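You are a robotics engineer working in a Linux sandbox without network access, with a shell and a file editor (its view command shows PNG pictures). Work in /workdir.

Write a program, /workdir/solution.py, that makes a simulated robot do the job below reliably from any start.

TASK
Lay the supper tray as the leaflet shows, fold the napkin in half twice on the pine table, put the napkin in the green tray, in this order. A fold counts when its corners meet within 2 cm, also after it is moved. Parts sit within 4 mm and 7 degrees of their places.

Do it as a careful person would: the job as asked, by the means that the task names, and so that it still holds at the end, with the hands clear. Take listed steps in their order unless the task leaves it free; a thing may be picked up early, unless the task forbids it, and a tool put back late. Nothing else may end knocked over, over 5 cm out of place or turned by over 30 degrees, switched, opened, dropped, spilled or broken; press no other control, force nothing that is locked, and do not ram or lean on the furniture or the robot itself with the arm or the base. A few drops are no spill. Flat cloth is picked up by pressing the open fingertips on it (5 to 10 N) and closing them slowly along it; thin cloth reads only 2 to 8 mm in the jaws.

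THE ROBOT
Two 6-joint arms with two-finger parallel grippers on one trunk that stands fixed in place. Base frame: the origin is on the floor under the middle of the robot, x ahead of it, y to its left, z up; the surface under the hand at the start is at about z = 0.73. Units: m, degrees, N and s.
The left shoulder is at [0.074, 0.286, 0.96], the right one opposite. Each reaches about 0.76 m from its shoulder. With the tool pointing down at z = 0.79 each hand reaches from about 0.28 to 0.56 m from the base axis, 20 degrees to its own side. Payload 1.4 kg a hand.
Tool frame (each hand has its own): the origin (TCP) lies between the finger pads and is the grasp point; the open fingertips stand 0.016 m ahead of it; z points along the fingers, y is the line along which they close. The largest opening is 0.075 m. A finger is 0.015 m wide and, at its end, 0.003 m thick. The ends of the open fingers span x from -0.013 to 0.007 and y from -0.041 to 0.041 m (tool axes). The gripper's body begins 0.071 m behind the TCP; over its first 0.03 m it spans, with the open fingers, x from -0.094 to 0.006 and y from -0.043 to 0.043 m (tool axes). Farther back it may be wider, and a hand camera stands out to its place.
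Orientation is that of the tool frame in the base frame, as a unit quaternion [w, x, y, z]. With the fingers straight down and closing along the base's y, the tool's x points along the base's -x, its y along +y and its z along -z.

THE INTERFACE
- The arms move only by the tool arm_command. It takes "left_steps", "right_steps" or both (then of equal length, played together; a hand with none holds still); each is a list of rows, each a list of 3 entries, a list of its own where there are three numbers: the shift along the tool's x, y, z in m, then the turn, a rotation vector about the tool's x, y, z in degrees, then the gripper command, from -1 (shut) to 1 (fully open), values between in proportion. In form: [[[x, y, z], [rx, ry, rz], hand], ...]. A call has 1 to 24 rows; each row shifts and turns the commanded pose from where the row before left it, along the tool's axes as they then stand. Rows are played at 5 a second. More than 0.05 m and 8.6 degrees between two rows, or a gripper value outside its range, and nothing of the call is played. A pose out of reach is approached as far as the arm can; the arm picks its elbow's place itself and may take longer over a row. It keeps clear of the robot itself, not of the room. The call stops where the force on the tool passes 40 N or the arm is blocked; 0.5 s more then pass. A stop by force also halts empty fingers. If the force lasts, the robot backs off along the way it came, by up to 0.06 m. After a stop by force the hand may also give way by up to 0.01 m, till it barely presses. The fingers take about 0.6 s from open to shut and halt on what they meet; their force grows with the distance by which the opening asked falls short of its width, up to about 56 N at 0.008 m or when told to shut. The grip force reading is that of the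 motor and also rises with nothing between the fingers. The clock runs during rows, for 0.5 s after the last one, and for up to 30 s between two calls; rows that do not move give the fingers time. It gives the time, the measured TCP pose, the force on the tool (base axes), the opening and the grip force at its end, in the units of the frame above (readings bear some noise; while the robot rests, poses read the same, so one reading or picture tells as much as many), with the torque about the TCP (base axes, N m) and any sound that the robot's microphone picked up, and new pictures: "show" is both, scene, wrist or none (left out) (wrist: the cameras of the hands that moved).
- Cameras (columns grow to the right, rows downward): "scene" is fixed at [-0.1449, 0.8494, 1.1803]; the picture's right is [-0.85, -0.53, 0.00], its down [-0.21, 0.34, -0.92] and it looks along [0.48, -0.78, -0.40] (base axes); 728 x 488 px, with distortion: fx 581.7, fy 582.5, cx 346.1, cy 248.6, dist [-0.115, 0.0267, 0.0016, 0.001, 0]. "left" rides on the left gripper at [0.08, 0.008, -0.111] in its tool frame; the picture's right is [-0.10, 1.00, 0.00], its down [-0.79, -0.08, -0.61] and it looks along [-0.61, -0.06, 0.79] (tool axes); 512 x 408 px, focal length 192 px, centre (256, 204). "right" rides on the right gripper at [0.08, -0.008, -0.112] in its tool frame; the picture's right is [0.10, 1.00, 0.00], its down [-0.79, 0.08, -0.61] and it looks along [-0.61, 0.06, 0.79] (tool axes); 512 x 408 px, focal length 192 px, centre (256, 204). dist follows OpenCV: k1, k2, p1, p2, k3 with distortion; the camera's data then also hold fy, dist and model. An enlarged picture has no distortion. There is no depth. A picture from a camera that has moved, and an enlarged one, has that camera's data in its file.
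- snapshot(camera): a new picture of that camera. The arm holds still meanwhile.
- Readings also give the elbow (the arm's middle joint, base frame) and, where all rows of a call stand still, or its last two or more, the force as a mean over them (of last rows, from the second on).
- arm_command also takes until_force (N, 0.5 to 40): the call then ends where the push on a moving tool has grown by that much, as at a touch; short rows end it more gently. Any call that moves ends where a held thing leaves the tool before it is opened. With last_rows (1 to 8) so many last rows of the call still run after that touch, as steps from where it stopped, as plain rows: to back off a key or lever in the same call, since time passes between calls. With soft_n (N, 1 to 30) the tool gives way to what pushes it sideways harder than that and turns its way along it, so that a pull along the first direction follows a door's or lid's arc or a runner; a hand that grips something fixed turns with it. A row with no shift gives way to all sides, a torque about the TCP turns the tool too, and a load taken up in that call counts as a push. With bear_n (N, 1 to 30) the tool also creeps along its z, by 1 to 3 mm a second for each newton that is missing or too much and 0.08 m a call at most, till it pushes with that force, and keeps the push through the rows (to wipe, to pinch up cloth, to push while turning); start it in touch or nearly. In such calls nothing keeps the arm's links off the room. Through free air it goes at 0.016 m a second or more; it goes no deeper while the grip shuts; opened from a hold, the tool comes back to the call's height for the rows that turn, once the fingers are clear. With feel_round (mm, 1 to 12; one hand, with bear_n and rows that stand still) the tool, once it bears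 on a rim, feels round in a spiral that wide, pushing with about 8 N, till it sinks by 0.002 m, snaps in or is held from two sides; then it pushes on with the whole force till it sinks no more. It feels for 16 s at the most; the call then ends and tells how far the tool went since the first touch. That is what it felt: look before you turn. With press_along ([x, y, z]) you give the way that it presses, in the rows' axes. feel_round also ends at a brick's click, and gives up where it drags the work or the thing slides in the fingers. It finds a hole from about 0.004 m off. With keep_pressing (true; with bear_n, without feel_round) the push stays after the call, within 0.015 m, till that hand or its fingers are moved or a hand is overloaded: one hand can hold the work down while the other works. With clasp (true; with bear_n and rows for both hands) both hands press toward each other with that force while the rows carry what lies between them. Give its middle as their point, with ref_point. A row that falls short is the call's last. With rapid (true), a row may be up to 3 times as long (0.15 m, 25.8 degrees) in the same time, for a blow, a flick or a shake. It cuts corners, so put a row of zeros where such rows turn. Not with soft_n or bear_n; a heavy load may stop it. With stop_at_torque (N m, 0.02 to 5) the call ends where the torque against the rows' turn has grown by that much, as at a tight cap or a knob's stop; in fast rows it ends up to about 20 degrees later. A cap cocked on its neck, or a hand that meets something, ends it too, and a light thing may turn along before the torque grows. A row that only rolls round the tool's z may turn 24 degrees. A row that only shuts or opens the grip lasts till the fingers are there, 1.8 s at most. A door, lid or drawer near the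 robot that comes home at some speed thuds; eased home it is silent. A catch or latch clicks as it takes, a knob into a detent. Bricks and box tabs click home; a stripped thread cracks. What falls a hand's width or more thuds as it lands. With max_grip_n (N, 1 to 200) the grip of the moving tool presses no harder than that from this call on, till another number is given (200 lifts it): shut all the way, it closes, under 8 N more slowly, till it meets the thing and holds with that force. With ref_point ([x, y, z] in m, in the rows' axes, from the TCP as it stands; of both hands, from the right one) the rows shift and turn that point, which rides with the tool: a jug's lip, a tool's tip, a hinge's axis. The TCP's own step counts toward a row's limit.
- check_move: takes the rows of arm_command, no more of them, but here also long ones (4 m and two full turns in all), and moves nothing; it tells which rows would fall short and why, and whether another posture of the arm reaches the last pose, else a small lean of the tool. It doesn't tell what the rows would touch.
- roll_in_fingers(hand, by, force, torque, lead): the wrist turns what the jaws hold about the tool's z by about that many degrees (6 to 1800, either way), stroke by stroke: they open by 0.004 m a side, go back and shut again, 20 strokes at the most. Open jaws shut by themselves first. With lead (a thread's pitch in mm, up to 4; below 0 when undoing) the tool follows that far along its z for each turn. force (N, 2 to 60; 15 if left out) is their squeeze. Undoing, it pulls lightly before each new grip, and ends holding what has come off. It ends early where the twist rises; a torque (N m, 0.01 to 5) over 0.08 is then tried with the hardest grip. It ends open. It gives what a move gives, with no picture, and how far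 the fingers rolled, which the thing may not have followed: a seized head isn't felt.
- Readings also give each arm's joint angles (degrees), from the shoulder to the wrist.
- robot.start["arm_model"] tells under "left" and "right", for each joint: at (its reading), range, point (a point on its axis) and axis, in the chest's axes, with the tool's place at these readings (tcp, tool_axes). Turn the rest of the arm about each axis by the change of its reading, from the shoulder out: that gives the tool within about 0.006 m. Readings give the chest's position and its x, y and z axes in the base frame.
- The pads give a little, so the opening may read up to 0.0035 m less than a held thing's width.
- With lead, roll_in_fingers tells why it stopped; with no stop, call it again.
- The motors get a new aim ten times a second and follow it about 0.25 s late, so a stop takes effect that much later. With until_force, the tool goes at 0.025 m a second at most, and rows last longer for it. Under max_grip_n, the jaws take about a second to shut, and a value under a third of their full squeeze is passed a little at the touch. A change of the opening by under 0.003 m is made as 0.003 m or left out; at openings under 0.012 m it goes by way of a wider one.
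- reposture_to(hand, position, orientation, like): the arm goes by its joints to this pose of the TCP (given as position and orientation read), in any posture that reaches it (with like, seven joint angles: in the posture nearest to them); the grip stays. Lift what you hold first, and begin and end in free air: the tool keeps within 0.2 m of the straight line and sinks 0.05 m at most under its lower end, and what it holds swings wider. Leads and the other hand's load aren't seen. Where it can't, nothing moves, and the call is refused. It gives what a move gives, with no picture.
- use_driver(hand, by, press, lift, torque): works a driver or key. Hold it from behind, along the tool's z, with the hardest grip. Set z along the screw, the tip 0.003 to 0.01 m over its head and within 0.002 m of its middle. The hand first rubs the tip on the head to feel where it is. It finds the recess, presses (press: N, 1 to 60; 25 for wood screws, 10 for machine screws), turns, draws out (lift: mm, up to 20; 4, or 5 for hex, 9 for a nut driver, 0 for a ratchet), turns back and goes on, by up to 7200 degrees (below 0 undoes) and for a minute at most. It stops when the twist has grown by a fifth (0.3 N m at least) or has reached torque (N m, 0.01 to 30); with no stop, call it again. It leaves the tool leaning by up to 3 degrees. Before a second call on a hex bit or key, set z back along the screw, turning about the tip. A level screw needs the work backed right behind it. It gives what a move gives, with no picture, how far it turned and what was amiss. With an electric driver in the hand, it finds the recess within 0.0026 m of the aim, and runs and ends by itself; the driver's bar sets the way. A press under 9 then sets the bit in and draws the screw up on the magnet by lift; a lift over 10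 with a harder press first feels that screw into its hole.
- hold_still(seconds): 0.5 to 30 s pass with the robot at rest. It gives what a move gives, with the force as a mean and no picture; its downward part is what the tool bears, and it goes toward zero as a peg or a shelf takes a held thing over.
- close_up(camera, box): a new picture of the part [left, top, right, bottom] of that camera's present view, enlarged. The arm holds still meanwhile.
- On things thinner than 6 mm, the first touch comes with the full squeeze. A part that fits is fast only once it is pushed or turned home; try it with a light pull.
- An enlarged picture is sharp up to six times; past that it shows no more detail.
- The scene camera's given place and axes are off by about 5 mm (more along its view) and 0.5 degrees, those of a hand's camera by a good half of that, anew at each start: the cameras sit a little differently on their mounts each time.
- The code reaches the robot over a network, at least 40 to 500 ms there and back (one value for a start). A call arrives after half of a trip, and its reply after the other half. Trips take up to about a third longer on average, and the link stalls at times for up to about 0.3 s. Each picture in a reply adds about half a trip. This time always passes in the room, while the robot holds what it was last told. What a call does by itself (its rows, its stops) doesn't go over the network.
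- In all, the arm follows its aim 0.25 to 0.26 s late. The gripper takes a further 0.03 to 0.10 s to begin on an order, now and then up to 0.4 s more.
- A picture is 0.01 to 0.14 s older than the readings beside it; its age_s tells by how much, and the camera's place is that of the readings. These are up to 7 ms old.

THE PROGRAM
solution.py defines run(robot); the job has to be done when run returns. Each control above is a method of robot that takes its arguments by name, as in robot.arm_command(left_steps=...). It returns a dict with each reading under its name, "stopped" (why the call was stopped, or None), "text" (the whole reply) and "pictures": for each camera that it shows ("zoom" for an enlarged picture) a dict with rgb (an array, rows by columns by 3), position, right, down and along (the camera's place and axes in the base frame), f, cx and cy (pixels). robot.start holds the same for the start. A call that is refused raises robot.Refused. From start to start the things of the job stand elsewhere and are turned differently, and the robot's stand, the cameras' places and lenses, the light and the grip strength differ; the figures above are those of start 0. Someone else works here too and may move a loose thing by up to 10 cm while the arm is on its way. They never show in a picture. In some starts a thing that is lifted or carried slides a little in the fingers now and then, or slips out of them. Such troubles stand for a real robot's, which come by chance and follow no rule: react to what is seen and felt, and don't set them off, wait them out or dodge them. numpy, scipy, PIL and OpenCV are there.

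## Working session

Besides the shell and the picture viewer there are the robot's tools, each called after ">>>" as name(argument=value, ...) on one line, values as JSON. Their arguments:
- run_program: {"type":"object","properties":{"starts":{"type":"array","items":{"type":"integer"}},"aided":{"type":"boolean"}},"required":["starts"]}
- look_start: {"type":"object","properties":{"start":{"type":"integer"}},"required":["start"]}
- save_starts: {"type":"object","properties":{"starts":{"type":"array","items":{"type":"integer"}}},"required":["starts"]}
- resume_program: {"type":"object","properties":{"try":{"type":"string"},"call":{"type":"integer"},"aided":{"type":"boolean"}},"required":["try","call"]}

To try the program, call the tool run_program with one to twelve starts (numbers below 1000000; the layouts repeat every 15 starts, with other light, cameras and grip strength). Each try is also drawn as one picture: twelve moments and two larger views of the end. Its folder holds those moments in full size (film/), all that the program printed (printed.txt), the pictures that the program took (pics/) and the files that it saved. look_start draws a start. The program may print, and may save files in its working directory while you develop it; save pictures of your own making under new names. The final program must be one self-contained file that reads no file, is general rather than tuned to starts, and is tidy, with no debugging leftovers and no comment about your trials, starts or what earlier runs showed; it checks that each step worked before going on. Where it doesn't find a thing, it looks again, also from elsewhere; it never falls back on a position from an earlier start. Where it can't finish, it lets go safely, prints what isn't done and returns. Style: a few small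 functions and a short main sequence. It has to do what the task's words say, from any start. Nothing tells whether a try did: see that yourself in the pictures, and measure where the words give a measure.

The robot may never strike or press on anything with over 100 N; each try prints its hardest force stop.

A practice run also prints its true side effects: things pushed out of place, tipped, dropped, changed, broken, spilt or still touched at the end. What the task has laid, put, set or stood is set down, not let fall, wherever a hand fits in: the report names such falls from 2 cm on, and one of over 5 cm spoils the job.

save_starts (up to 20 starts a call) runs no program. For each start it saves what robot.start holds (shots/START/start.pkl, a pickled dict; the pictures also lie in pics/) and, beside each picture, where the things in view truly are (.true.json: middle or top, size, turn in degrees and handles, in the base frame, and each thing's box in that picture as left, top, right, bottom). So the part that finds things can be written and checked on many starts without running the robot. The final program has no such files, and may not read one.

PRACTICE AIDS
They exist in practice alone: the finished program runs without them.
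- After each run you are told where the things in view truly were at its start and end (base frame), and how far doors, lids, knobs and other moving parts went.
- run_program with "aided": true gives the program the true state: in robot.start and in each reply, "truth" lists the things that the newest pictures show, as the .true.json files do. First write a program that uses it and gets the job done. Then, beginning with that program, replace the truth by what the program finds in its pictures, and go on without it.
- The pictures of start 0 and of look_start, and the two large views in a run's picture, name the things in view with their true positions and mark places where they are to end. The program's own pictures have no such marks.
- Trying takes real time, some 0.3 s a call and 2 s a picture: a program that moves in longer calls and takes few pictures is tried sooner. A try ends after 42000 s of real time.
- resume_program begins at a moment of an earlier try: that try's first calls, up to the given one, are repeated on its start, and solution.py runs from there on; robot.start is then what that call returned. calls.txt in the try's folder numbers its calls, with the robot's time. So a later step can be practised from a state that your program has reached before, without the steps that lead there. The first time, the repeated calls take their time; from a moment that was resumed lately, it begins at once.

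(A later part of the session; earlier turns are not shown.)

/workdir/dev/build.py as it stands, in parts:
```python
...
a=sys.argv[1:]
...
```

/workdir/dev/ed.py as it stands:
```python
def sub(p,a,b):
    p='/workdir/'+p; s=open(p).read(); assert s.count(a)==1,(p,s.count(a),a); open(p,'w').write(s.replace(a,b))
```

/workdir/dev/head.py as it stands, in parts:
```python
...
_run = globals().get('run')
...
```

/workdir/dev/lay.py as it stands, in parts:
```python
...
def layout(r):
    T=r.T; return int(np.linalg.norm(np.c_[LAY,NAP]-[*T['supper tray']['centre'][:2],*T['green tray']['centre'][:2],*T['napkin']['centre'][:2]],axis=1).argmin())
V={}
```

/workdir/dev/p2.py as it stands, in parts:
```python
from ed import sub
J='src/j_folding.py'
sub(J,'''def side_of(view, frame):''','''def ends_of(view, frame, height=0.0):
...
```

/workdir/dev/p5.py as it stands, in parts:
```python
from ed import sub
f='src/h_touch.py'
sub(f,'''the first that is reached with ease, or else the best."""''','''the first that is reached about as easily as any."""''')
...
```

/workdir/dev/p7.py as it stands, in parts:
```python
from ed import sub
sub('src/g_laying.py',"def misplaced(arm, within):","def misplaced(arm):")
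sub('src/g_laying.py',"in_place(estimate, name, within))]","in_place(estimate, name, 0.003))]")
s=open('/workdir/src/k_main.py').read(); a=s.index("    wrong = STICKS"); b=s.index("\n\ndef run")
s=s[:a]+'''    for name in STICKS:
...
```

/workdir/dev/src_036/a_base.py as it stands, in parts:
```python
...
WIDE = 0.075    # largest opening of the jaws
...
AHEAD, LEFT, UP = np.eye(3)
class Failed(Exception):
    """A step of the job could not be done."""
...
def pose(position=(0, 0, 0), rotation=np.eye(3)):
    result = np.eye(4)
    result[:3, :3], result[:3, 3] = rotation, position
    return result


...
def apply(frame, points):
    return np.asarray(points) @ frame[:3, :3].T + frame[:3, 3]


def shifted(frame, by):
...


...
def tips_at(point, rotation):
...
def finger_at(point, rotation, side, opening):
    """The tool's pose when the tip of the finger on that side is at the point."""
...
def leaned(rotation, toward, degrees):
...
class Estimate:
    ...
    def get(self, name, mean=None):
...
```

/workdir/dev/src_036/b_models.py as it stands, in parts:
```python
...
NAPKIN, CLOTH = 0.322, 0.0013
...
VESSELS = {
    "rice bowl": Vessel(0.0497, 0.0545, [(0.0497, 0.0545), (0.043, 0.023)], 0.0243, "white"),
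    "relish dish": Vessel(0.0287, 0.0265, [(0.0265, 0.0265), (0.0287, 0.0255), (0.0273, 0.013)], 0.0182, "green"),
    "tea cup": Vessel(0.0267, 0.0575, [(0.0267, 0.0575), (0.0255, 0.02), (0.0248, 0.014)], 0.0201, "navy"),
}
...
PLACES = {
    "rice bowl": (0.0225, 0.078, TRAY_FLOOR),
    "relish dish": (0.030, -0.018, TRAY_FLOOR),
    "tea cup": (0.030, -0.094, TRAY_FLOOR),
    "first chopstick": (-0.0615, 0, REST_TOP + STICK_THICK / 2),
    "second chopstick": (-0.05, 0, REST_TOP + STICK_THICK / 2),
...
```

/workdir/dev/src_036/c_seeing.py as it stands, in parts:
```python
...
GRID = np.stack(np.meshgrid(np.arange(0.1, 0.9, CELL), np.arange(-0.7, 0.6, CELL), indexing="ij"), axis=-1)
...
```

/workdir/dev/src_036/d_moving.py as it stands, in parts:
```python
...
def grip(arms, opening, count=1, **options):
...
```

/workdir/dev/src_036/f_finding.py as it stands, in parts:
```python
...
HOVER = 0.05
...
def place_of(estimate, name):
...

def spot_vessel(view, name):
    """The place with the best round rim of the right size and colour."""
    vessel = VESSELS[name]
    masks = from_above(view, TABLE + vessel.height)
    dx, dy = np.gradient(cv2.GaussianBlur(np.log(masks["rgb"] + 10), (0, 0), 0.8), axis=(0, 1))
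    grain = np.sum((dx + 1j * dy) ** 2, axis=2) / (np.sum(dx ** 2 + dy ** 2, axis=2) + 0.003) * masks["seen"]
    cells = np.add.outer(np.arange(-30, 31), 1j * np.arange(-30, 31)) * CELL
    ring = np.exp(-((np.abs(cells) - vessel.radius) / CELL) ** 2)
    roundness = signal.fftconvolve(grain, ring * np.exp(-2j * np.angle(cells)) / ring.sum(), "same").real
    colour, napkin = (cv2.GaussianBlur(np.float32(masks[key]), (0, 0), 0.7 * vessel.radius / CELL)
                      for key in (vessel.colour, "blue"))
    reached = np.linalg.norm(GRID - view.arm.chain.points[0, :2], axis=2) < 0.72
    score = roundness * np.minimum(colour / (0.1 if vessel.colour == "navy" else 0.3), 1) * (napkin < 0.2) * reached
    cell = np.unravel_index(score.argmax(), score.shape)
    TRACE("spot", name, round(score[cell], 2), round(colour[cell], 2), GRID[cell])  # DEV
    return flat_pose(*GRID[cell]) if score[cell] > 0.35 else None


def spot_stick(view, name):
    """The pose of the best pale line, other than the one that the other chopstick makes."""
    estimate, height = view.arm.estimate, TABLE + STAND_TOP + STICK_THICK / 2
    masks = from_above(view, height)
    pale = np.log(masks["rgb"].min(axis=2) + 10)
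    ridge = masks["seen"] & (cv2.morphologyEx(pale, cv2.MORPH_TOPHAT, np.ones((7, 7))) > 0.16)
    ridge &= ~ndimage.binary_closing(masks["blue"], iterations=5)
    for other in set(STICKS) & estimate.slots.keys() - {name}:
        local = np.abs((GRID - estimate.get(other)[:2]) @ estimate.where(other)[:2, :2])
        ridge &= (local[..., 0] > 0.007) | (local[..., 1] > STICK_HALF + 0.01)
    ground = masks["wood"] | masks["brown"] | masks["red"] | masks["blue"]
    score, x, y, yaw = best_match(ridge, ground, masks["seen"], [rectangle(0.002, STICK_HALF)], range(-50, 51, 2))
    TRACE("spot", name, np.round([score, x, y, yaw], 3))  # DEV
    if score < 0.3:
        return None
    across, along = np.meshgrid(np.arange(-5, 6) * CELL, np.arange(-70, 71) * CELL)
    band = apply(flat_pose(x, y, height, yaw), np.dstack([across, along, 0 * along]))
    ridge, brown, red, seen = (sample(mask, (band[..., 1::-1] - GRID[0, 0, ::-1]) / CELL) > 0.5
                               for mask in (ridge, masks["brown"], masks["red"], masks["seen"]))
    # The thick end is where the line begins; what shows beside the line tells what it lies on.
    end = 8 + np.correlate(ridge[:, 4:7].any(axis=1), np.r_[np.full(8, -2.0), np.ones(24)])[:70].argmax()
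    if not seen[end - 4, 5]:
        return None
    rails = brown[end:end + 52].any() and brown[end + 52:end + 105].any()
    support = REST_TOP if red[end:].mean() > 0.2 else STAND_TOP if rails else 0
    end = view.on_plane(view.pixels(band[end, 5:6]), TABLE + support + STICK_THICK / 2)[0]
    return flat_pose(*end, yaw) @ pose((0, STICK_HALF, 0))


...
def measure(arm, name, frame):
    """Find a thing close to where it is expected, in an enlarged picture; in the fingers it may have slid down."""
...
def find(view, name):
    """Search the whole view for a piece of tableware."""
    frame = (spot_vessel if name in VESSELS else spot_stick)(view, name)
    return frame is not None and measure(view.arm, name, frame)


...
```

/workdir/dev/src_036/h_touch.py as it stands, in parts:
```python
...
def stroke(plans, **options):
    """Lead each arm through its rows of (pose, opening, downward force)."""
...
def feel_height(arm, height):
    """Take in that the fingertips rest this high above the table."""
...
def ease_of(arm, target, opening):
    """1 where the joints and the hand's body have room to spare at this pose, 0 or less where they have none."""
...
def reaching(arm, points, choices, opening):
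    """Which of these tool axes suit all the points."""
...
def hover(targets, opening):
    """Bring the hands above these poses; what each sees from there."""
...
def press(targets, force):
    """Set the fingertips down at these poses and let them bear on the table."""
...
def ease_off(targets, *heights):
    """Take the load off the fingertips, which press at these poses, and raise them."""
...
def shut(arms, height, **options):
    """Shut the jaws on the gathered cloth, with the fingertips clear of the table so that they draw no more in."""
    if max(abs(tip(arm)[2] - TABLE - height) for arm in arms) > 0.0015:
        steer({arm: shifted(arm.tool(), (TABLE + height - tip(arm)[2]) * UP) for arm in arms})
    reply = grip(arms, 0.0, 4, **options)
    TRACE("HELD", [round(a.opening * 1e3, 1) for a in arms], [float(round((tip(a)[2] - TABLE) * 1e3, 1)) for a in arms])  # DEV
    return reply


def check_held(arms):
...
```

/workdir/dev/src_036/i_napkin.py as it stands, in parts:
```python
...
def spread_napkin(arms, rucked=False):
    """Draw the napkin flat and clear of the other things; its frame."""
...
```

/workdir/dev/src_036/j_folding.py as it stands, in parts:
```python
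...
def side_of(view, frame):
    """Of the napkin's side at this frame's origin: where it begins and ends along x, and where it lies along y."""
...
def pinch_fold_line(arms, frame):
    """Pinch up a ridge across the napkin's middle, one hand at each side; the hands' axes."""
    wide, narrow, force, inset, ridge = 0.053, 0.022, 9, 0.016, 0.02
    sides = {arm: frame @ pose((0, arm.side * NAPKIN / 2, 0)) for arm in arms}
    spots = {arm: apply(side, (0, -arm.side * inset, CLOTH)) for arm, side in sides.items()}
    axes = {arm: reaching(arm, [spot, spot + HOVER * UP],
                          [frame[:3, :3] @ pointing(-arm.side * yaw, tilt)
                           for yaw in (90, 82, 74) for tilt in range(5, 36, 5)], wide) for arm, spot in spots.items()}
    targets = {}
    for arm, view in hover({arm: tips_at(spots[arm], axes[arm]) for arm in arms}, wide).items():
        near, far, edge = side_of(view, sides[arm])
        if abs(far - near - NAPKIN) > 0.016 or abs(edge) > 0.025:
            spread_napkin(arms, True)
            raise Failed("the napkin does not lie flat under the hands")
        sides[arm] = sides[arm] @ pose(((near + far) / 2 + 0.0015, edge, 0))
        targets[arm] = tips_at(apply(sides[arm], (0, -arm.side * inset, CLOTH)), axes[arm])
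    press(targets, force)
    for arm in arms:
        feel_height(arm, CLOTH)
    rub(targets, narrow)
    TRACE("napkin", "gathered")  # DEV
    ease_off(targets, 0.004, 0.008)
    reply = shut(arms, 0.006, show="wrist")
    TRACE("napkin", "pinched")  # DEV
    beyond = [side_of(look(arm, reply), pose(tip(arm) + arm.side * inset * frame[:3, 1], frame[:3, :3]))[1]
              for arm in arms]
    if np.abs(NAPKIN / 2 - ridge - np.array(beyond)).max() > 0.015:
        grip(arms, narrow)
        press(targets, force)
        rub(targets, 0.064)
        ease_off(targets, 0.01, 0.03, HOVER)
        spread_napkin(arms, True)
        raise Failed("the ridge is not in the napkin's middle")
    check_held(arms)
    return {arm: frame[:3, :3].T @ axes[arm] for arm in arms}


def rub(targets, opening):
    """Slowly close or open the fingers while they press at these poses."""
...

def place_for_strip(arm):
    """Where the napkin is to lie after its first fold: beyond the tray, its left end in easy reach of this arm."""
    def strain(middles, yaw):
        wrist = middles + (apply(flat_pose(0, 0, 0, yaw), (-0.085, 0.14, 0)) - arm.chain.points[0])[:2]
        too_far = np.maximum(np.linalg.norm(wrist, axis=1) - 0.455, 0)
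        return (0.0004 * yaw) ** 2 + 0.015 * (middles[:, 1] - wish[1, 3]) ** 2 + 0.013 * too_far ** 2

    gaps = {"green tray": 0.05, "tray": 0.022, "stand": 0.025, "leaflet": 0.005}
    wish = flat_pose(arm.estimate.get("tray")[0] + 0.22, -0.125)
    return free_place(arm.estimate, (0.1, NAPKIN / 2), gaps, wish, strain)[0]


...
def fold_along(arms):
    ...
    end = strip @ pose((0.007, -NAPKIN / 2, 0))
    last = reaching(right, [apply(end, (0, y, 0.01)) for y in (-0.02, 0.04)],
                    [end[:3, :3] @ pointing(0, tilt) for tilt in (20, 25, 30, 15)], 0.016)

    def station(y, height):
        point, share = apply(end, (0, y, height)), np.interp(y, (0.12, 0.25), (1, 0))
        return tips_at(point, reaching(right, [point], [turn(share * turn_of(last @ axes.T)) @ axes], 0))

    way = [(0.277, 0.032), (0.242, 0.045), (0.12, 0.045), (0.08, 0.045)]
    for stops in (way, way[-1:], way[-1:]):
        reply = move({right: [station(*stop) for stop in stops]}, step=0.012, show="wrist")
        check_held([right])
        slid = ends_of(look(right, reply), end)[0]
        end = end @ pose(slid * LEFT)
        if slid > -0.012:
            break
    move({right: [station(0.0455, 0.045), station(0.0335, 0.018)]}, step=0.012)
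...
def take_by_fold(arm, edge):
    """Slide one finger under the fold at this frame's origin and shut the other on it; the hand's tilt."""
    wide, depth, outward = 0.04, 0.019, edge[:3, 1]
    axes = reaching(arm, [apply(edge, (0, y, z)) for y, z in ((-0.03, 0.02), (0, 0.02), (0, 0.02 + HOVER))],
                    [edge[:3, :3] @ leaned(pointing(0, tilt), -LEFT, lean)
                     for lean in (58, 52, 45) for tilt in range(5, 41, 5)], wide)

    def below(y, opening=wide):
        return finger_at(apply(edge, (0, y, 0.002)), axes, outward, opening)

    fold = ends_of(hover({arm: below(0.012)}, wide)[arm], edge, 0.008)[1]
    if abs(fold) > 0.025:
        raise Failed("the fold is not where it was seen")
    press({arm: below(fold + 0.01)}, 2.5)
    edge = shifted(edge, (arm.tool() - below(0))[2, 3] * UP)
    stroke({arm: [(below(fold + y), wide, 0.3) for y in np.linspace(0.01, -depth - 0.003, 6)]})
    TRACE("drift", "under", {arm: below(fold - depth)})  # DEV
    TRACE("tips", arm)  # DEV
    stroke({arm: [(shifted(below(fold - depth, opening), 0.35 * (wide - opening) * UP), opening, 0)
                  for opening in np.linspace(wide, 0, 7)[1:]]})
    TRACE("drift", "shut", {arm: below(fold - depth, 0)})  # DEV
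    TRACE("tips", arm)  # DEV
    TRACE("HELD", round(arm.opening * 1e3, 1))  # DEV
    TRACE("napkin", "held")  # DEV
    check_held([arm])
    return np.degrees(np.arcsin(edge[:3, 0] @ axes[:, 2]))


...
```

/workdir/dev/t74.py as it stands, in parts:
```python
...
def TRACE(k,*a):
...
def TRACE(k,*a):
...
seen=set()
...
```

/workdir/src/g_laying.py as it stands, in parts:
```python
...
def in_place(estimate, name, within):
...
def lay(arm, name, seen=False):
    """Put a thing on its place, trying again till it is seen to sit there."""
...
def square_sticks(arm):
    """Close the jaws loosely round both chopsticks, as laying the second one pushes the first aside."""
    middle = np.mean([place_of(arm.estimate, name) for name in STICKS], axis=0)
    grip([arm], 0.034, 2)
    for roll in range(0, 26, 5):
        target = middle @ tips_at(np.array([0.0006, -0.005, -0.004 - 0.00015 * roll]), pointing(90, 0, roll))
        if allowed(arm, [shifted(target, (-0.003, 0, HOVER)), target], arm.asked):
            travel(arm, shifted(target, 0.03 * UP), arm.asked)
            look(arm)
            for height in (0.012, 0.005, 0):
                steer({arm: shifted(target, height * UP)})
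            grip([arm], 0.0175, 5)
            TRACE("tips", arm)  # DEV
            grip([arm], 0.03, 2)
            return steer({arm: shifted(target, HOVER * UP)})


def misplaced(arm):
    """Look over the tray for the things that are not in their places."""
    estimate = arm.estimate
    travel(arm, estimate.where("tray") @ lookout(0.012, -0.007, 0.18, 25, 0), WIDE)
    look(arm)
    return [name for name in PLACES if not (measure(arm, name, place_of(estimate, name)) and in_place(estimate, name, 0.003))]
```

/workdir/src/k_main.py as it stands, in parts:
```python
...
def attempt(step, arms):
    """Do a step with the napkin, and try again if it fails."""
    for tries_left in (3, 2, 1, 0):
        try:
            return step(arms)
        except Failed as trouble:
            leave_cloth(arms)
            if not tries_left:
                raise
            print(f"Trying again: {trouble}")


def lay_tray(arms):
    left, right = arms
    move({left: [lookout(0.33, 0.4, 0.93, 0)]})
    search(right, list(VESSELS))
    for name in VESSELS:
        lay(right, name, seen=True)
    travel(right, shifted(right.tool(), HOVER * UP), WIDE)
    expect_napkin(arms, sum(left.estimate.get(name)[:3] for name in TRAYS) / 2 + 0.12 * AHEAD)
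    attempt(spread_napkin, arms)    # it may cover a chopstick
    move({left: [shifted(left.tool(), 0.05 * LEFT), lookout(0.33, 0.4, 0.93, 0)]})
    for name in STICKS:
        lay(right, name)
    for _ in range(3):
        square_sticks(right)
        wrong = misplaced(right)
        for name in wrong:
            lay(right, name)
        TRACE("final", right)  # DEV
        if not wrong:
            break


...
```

```bash
cd /workdir/dev; cat > p6.py <<'E'
import os; os.chdir('/workdir')
from ed import sub
# --- chopsticks
sub('src/f_finding.py','''def spot_vessel(view, name):''','''def within_reach(arm):
    return np.linalg.norm(GRID - arm.chain.points[0, :2], axis=2) < 0.72


def spot_vessel(view, name):''')
sub('src/f_finding.py','''    reached = np.linalg.norm(GRID - view.arm.chain.points[0, :2], axis=2) < 0.72
    score = roundness * np.minimum(colour / (0.1 if vessel.colour == "navy" else 0.3), 1) * (napkin < 0.2) * reached
''','''    score = roundness * np.minimum(colour / (0.1 if vessel.colour == "navy" else 0.3), 1)
    score *= (napkin < 0.2) & within_reach(view.arm)
''')
sub('src/f_finding.py','''    ridge &= ~ndimage.binary_closing(masks["blue"], iterations=5)
''','''    ridge &= within_reach(view.arm) & ~ndimage.binary_closing(masks["blue"], iterations=5)
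''')
sub('src/f_finding.py','''    """Search the whole view for a piece of tableware."""
    frame = (spot_vessel if name in VESSELS else spot_stick)(view, name)
    return frame is not None and measure(view.arm, name, frame)
''','''    """Search the whole view for a piece of tableware; chopsticks side by side on their rests hide each other."""
    arm = view.arm
    frames = [spot_vessel(view, name)] if name in VESSELS else [spot_stick(view, name), place_of(arm.estimate, name)]
    return any(measure(arm, name, frame) for frame in frames if frame is not None)
''')
sub('src/g_laying.py','grip([arm], 0.0175, 5)','grip([arm], 0.018, 3)')
sub('src/g_laying.py','''    """Look over the tray for the things that are not in their places."""''','''    """Look over the tray: the things that are not in their places, and whether they were seen near them."""''')
sub('src/g_laying.py','''    return [name for name in PLACES if not (measure(arm, name, place_of(estimate, name)) and in_place(estimate, name, 0.003))]
''','''    seen = {name: measure(arm, name, place_of(estimate, name)) for name in PLACES}
    return {name: seen[name] for name in PLACES if not (seen[name] and in_place(estimate, name, 0.0034))}
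''')
sub('src/k_main.py','''        for name in wrong:
            lay(right, name)
''','''        for name, seen in wrong.items():
            lay(right, name, seen)
''')
sub('src/k_main.py','for tries_left in (3, 2, 1, 0):','for tries_left in reversed(range(6)):')
# --- first pinch
sub('src/h_touch.py','''    reply = grip(arms, 0.0, 4, **options)''','''    reply = grip(arms, 0.0, 3, **options)''')
sub('src/j_folding.py','''    targets = {}
    for arm, view in hover({arm: tips_at(spots[arm], axes[arm]) for arm in arms}, wide).items():
        near, far, edge = side_of(view, sides[arm])
        if abs(far - near - NAPKIN) > 0.016 or abs(edge) > 0.025:
            spread_napkin(arms, True)
            raise Failed("the napkin does not lie flat under the hands")
        sides[arm] = sides[arm] @ pose(((near + far) / 2 + 0.0015, edge, 0))
        targets[arm] = tips_at(apply(sides[arm], (0, -arm.side * inset, CLOTH)), axes[arm])
    press(targets, force)
    for arm in arms:
        feel_height(arm, CLOTH)
    rub(targets, narrow)
    TRACE("napkin", "gathered")  # DEV
    ease_off(targets, 0.004, 0.008)
    reply = shut(arms, 0.006, show="wrist")
''','''    targets, rucked = {}, {}
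    for arm, view in hover({arm: tips_at(spots[arm], axes[arm]) for arm in arms}, wide).items():
        near, far, edge = side_of(view, sides[arm])
        if not -0.05 < far - near - NAPKIN < 0.016 or abs(edge) > 0.025:
            spread_napkin(arms, True)
            raise Failed("the napkin does not lie flat under the hands")
        targets[arm] = tips_at(apply(sides[arm], ((near + far) / 2 + 0.0015, edge - arm.side * inset, CLOTH)), axes[arm])
        if far - near < NAPKIN - 0.014:
            rucked[arm] = targets[arm]
    if rucked:
        smooth(rucked)
        raise Failed("the napkin is rucked under the hands")
    press(targets, force)
    for arm in arms:
        feel_height(arm, CLOTH)
    rub(targets, narrow)
    TRACE("napkin", "gathered")  # DEV
    ease_off(targets, 0.005, 0.011)
    reply = shut(arms, 0.009, show="wrist")
''')
sub('src/j_folding.py','''    if np.abs(NAPKIN / 2 - ridge - np.array(beyond)).max() > 0.015:
        grip(arms, narrow)
        press(targets, force)
        rub(targets, 0.064)
        ease_off(targets, 0.01, 0.03, HOVER)
        spread_napkin(arms, True)
        raise Failed("the ridge is not in the napkin's middle")
    check_held(arms)
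    return''','''    if np.abs(NAPKIN / 2 - ridge - np.array(beyond)).max() > 0.008 or not all(0.0004 < a.opening < 0.004 for a in arms) or FORCE():
        smooth(targets)
        raise Failed("the fingers do not hold the napkin's middle line")
    return''')
sub('src/j_folding.py','inset, ridge = 0.053, 0.022, 9, 0.016, 0.02','inset, ridge = 0.053, 0.022, 9, 0.016, 0.021')
sub('src/j_folding.py','''def place_for_strip(arm):''','''def smooth(targets):
    """Draw a ridge flat by opening the fingers while they press on either side of it."""
    grip(list(targets), 0.032)
    press(targets, 9)
    rub(targets, WIDE)
    TRACE("napkin", "smoothed")  # DEV
    ease_off(targets, 0.01, 0.03, HOVER)


def place_for_strip(arm):''')
# --- carry grip
sub('src/j_folding.py','''    def below(y, opening=wide):
        return finger_at(apply(edge, (0, y, 0.002)), axes, outward, opening)
''','''    def below(y, height=0.002, opening=wide):
        return finger_at(apply(edge, (0, y, height)), axes, outward, opening)
''')
sub('src/j_folding.py','''    stroke({arm: [(shifted(below(fold - depth, opening), 0.35 * (wide - opening) * UP), opening, 0)
                  for opening in np.linspace(wide, 0, 7)[1:]]})
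    TRACE("drift", "shut", {arm: below(fold - depth, 0)})  # DEV
''','''    # The better the jaws are in line with the cloth, the less they roll its outer layer round the fold.
    axes = reaching(arm, [apply(edge, (0, fold - depth, 0.027))], [leaned(axes, -outward, more) for more in (8, 4, 0)], 0)
    stroke({arm: [(below(fold - depth, height), wide, 0) for height in (0.008, 0.014)]})
    TRACE("tips", arm)  # DEV
    stroke({arm: [(below(fold - depth, 0.027 - 0.3 * opening, opening), opening, 0)
                  for opening in np.linspace(wide, 0, 7)[1:]]})
    TRACE("drift", "shut", {arm: below(fold - depth, 0.027, 0)})  # DEV
''')
E
python3 p6.py; cat ed.py; cat lay.py; cat t74.py
```

```text
def sub(p,a,b):
    p='/workdir/'+p; s=open(p).read(); assert s.count(a)==1,(p,s.count(a),a); open(p,'w').write(s.replace(a,b))
LAY=A([(.33,-.28,.49,.31),(.28,-.28,.29,.30),(.33,-.34,.37,.23),(.28,-.28,.36,.33),(.38,-.34,.42,.27),(.38,-.28,.41,.30),(.33,-.34,.44,.25),(.38,-.28,.48,.30),(.28,-.28,.35,.32),(.38,-.28,.45,.30),(.38,-.39,.41,.20),(.28,-.28,.30,.33),(.28,-.39,.41,.20),(.28,-.28,.35,.32),(.33,-.39,.37,.21)])
NAP=A([(.53,.02),(.42,.04),(.46,0),(.42,.04),(.57,0),(.56,.02),(.48,-.03),(.51,.04),(.49,.02),(.54,.05),(.52,-.04),(.45,.05),(.46,-.04),(.45,.03),(.52,-.05)])
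def layout(r):
    T=r.T; return int(np.linalg.norm(np.c_[LAY,NAP]-[*T['supper tray']['centre'][:2],*T['green tray']['centre'][:2],*T['napkin']['centre'][:2]],axis=1).argmin())
V={}
# dry run of put_away from logged states with a fake robot that follows commands
exec(open("off.py").read())
VERB[0]=False; V={"tamps":(.04,-.04,0)}
import re
class Fake:
    class Refused(Exception): pass
    def __init__(s,arms,start): s.arms=arms; s.start=start; s.n=0
    def check_move(s,**k): return {'text':'ok'}
    def arm_command(s,**k):
        r={'stopped':None,'pictures':{}}
        for a in s.arms:
            for row_ in k.get(a.hand+'_steps',[]):
                m=3 if k.get('rapid') else 1
                assert np.linalg.norm(row_[0])<.05*m and np.linalg.norm(row_[1])<8.6*m,row_
            q=Rotation.from_matrix(a.aim[:3,:3]).as_quat()
            r.update({a.hand+'_position':a.aim[:3,3],a.hand+'_orientation':np.r_[q[3],q[:3]],a.hand+'_opening':max(a.asked,.002),a.hand+'_force':[0,0,0]})
        return r
def TRACE(k,*a):
    if k.startswith(('NOTE','reach','station')): print('  ',k,*a)
look=lambda arm,reply=None:None
from_above=lambda *a:None
overview=lambda arms:None
cloth_points=lambda m,f:np.c_[np.zeros(50),np.linspace(-.1,0,50)]

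from_above=lambda *a:{'cloth':np.zeros(GRID.shape[:2],bool),'wood':np.zeros(GRID.shape[:2],bool)}
ends_of=lambda *a:(0,0)

def TRACE(k,*a):
    if k=='reaching' and (a[1] or a[2]<1): print('%s%d/%s'%(a[0][0],a[1],a[2]),end=' ')
    if k=='NOTE strip': print(*a,end=' ')
seen=set()
for d in sorted(glob.glob('/workdir/runs/03[45]_start*'),key=lambda d:(int(d[-3:])%15,-int(d[-3:]))):
    txt=open(d+'/out.txt').read(); key='napkin pinched'; L=int(d[-3:])%15
    if key not in txt or L in seen: continue
    seen.add(L)
    log=pickle.load(open(d+'/log.pkl','rb')); c=int(re.findall(r'^#(\d+)',txt[:txt.index(key)],re.M)[-1])
    arms=list(at_call(log,c).values()); f=Fake(arms,log[0][2])
    for a in arms: a.robot=f; a.aim=a.reading
    T=A(truth_at(log,c)['napkin']['own_corners']); print('\nL%d'%L,end=' ')
    F=flat_pose(*T.mean(0)[:2],TABLE,yaw_of(tip(arms[0])-tip(arms[1]))-90)
    spread_napkin=lambda a:F; pinch_fold_line=lambda a,fr:{m:F[:3,:3].T@m.tool()[:3,:3] for m in a}
    try:
        S=place_for_strip(arms[1])@pose((-.011,0,0)); fold_across(arms); print('|',end=' ')
        find_folded=lambda *a:S; fold_along(arms); print('|',end=' ')
        find_folded=lambda *a:S@pose((0,-.073,0)); put_away(arms)
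    except Failed as e: print('FAILED',e,end='')
```

```bash
cd /workdir/dev; cat > p7.py <<'E'
from ed import sub
sub('src/j_folding.py',''' or not all(0.0004 < a.opening < 0.004 for a in arms) or FORCE():
''',''' or not all(0.0004 < a.opening < 0.004 for a in arms):
''')
sub('src/j_folding.py','''        if not -0.05 < far - near - NAPKIN < 0.016 or abs(edge) > 0.025:
            spread_napkin(arms, True)
            raise Failed("the napkin does not lie flat under the hands")
''','''        if abs(edge) > 0.025 or abs(near + far) > 0.06:
            spread_napkin(arms, True)
            raise Failed("the napkin's side is not where it was seen")
''')
sub('src/j_folding.py','''        if far - near < NAPKIN - 0.014:
''','''        if not -0.012 < far - near - NAPKIN < 0.016:
''')
sub('src/j_folding.py','''        smooth(rucked)
        raise Failed("the napkin is rucked under the hands")
''','''        smooth(rucked)
        spread_napkin(arms, True)
        raise Failed("the napkin does not lie flat under the hands")
''')
sub('src/j_folding.py','''    way = [(0.277, 0.032), (0.242, 0.045), (0.12, 0.045), (0.08, 0.045)]''','''    way = [(0.277, 0.032), (0.242, 0.045), (0.12, 0.045), (0.08, 0.045)]''')
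E
python3 p7.py; cat > e24.py <<'E'

_side_of = side_of
def side_of(view, frame):
    near, far, edge = _side_of(view, frame)
    if V.get('reject') and view.arm.hand == 'left' and view.arm.asked < 0.001:
        V['reject'] = False; print('   NOTE forced reject'); far -= 0.02
    return near, far, edge
def main(r):
    V['reject'] = layout(r) % 2 == 1
    _run(r)
E
sed -i "s#runs/03\[45\]_start#runs/036_start#" t74.py; python3 t74.py 2>&1 | cut -c1-260; python3 build.py lay.py+e24.py; rm -rf src_038; cp -r ../src src_038
```

```text
L0 [ 0.207 -0.138] 6 run 40 l0/0.8 l6/1 r2/1 l4/1 r3/1 | | r1/1 r1/1 r1/1 l1/1 l2/0.03 FAILED the napkin is out of reach
L1 [ 0.207 -0.128] 1 run 40 r2/1 r3/1 | | l2/0.46 
L2 [ 0.2   -0.134] 7 run 15 l2/1 l2/1 r3/0.92 | | r1/1 r1/1 r1/1 l2/0.25 
L4 [ 0.196 -0.14 ] 11 run 13 l2/1 r0/0.93 r0/0.8 r1/0.76 | | r1/1 r2/1 r2/1 r2/1 r1/1 r1/1 r1/1 l1/0.8 l0/-1.28 FAILED the napkin is out of reach
L5 [ 0.208 -0.138] 11 run 0 l0/0.82 l2/1 r0/0.92 r0/0.96 r0/0.83 r0/0.68 r0/0.62 | r2/1 r0/0.98 | r1/0.85 r3/1 r3/1 r3/1 r1/0.84 r1/0.84 r1/0.84 l4/1 l0/-2.01 FAILED the napkin is out of reach
L6 [ 0.201 -0.136] 6 run 40 l0/0.95 l2/1 r0/0.97 r3/0.96 | | r1/1 r1/1 r1/1 l1/1 l2/0.0 FAILED the napkin is out of reach
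L7 [ 0.206 -0.14 ] 11 run 3 l8/1 r0/0.87 l6/1 r0/0.95 r1/0.92 | r2/1 | r1/1 r3/1 r3/1 r3/1 r1/1 r1/1 r1/1 l2/0.79 FAILED a pose is out of reach
L8 [ 0.207 -0.128] 2 run 40 r3/1 | | l2/0.48 
L9 [ 0.208 -0.144] 11 run 0 l2/1 l4/1 r0/0.89 l4/1 r0/0.89 | r1/0.91 | r1/1 r3/1 r3/1 r3/1 r1/1 r1/1 r1/1 l4/1 l0/-2.02 FAILED the napkin is out of reach
L10 [ 0.185 -0.134] 12 run 16 r2/1 r2/1 r0/0.95 r7/0.94 | r1/1 | r1/1 r3/1 r3/1 r3/1 r1/1 r1/1 r1/1 l2/1 l0/-1.5 FAILED the napkin is out of reach
L11 [ 0.208 -0.128] 2 run 40 l4/1 l2/1 r3/1 | | l2/0.34 
1873 lines
```

```bash
cd /workdir/dev; sed -i 's#^seen=set()#seen=set(); bearing=lambda arm,t,f,q=0:arm.reading_for(t)#' t74.py; python3 t74.py 2>&1 | cut -d'|' -f3 | cut -c1-200
```

```text
 r1/1 r1/1 r1/1 l1/1 l0/0.97 
 
 r1/1 r1/1 r1/1 
 r1/1 r2/1 r2/1 r2/1 r1/1 r1/1 r1/1 l1/0.8 l0/0.97 
 r1/0.86 r3/1 r3/1 r3/1 r1/0.87 r1/0.87 r1/0.87 l4/1 l1/1 
 r1/1 r1/1 r1/1 l1/1 l0/0.97 
 r1/1 r3/1 r3/1 r3/1 r1/1 r1/1 r1/1 l2/0.79 l0/0.9 
 
 r1/1 r3/1 r3/1 r3/1 r1/1 r1/1 r1/1 l4/1 l1/1 
 r1/1 r3/1 r3/1 r3/1 r1/1 r1/1 r1/1 l2/1 l0/0.9 
 
```

```bash
cd /workdir/dev; cat > p8.py <<'E'
from ed import sub
sub('src/j_folding.py','''    # The better the jaws are in line with the cloth, the less they roll its outer layer round the fold.
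    axes = reaching(arm, [apply(edge, (0, fold - depth, 0.027))], [leaned(axes, -outward, more) for more in (8, 4, 0)], 0)
    stroke({arm: [(below(fold - depth, height), wide, 0) for height in (0.008, 0.014)]})
    TRACE("tips", arm)  # DEV
    stroke({arm: [(below(fold - depth, 0.027 - 0.3 * opening, opening), opening, 0)
                  for opening in np.linspace(wide, 0, 7)[1:]]})
    TRACE("drift", "shut", {arm: below(fold - depth, 0.027, 0)})  # DEV
''','''    # The better the jaws are in line with the cloth, the less they roll its outer layer round the fold.
    lifting = [(below(fold - depth, height, wide, more * share), wide, 0) for height, share in ((0.008, 0.5), (0.014, 1))]
    stroke({arm: lifting + [(below(fold - depth, lift - 0.3 * opening, opening, more), opening, 0)
                            for opening in np.linspace(wide, 0, 7)[1:]]})
    TRACE("drift", "shut", {arm: below(fold - depth, lift, 0, more)})  # DEV
''')
sub('src/j_folding.py','''    def below(y, height=0.002, opening=wide):
        return finger_at(apply(edge, (0, y, height)), axes, outward, opening)

''','''    def below(y, height=0.002, opening=wide, flatter=0):
        return finger_at(apply(edge, (0, y, height)), leaned(axes, -outward, flatter), outward, opening)

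    more = next((more for more in (8, 4) if ease_of(arm, below(-0.008, lift, 0, more), 0) > 0.7), 0)
    TRACE("NOTE more", more)  # DEV
''')
sub('src/j_folding.py','wide, depth, outward = 0.04, 0.019, edge[:3, 1]','wide, depth, lift, outward = 0.04, 0.019, 0.027, edge[:3, 1]')
E
python3 p8.py; sed -i "s/    if k=='NOTE strip'/    if k in('NOTE strip','NOTE more')/" t74.py; python3 t74.py 2>&1 | cut -d'|' -f3 | cut -c1-200; python3 build.py lay.py+e24.py; rm -rf src_038; cp -r ../src src_038
```

```text
 r1/1 r1/1 r1/1 l1/1 8 
 8 
 r1/1 r1/1 r1/1 8 
 r1/1 r2/1 r2/1 r2/1 r1/1 r1/1 r1/1 l1/0.8 8 
 r1/0.86 r3/1 r3/1 r3/1 r1/0.87 r1/0.87 r1/0.87 l4/1 4 
 r1/1 r1/1 r1/1 l1/1 8 
 r1/1 r3/1 r3/1 r3/1 r1/1 r1/1 r1/1 l2/0.79 8 
 8 
 r1/1 r3/1 r3/1 r3/1 r1/1 r1/1 r1/1 l4/1 4 
 r1/1 r3/1 r3/1 r3/1 r1/1 r1/1 r1/1 l2/1 8 
 8 
1873 lines
```

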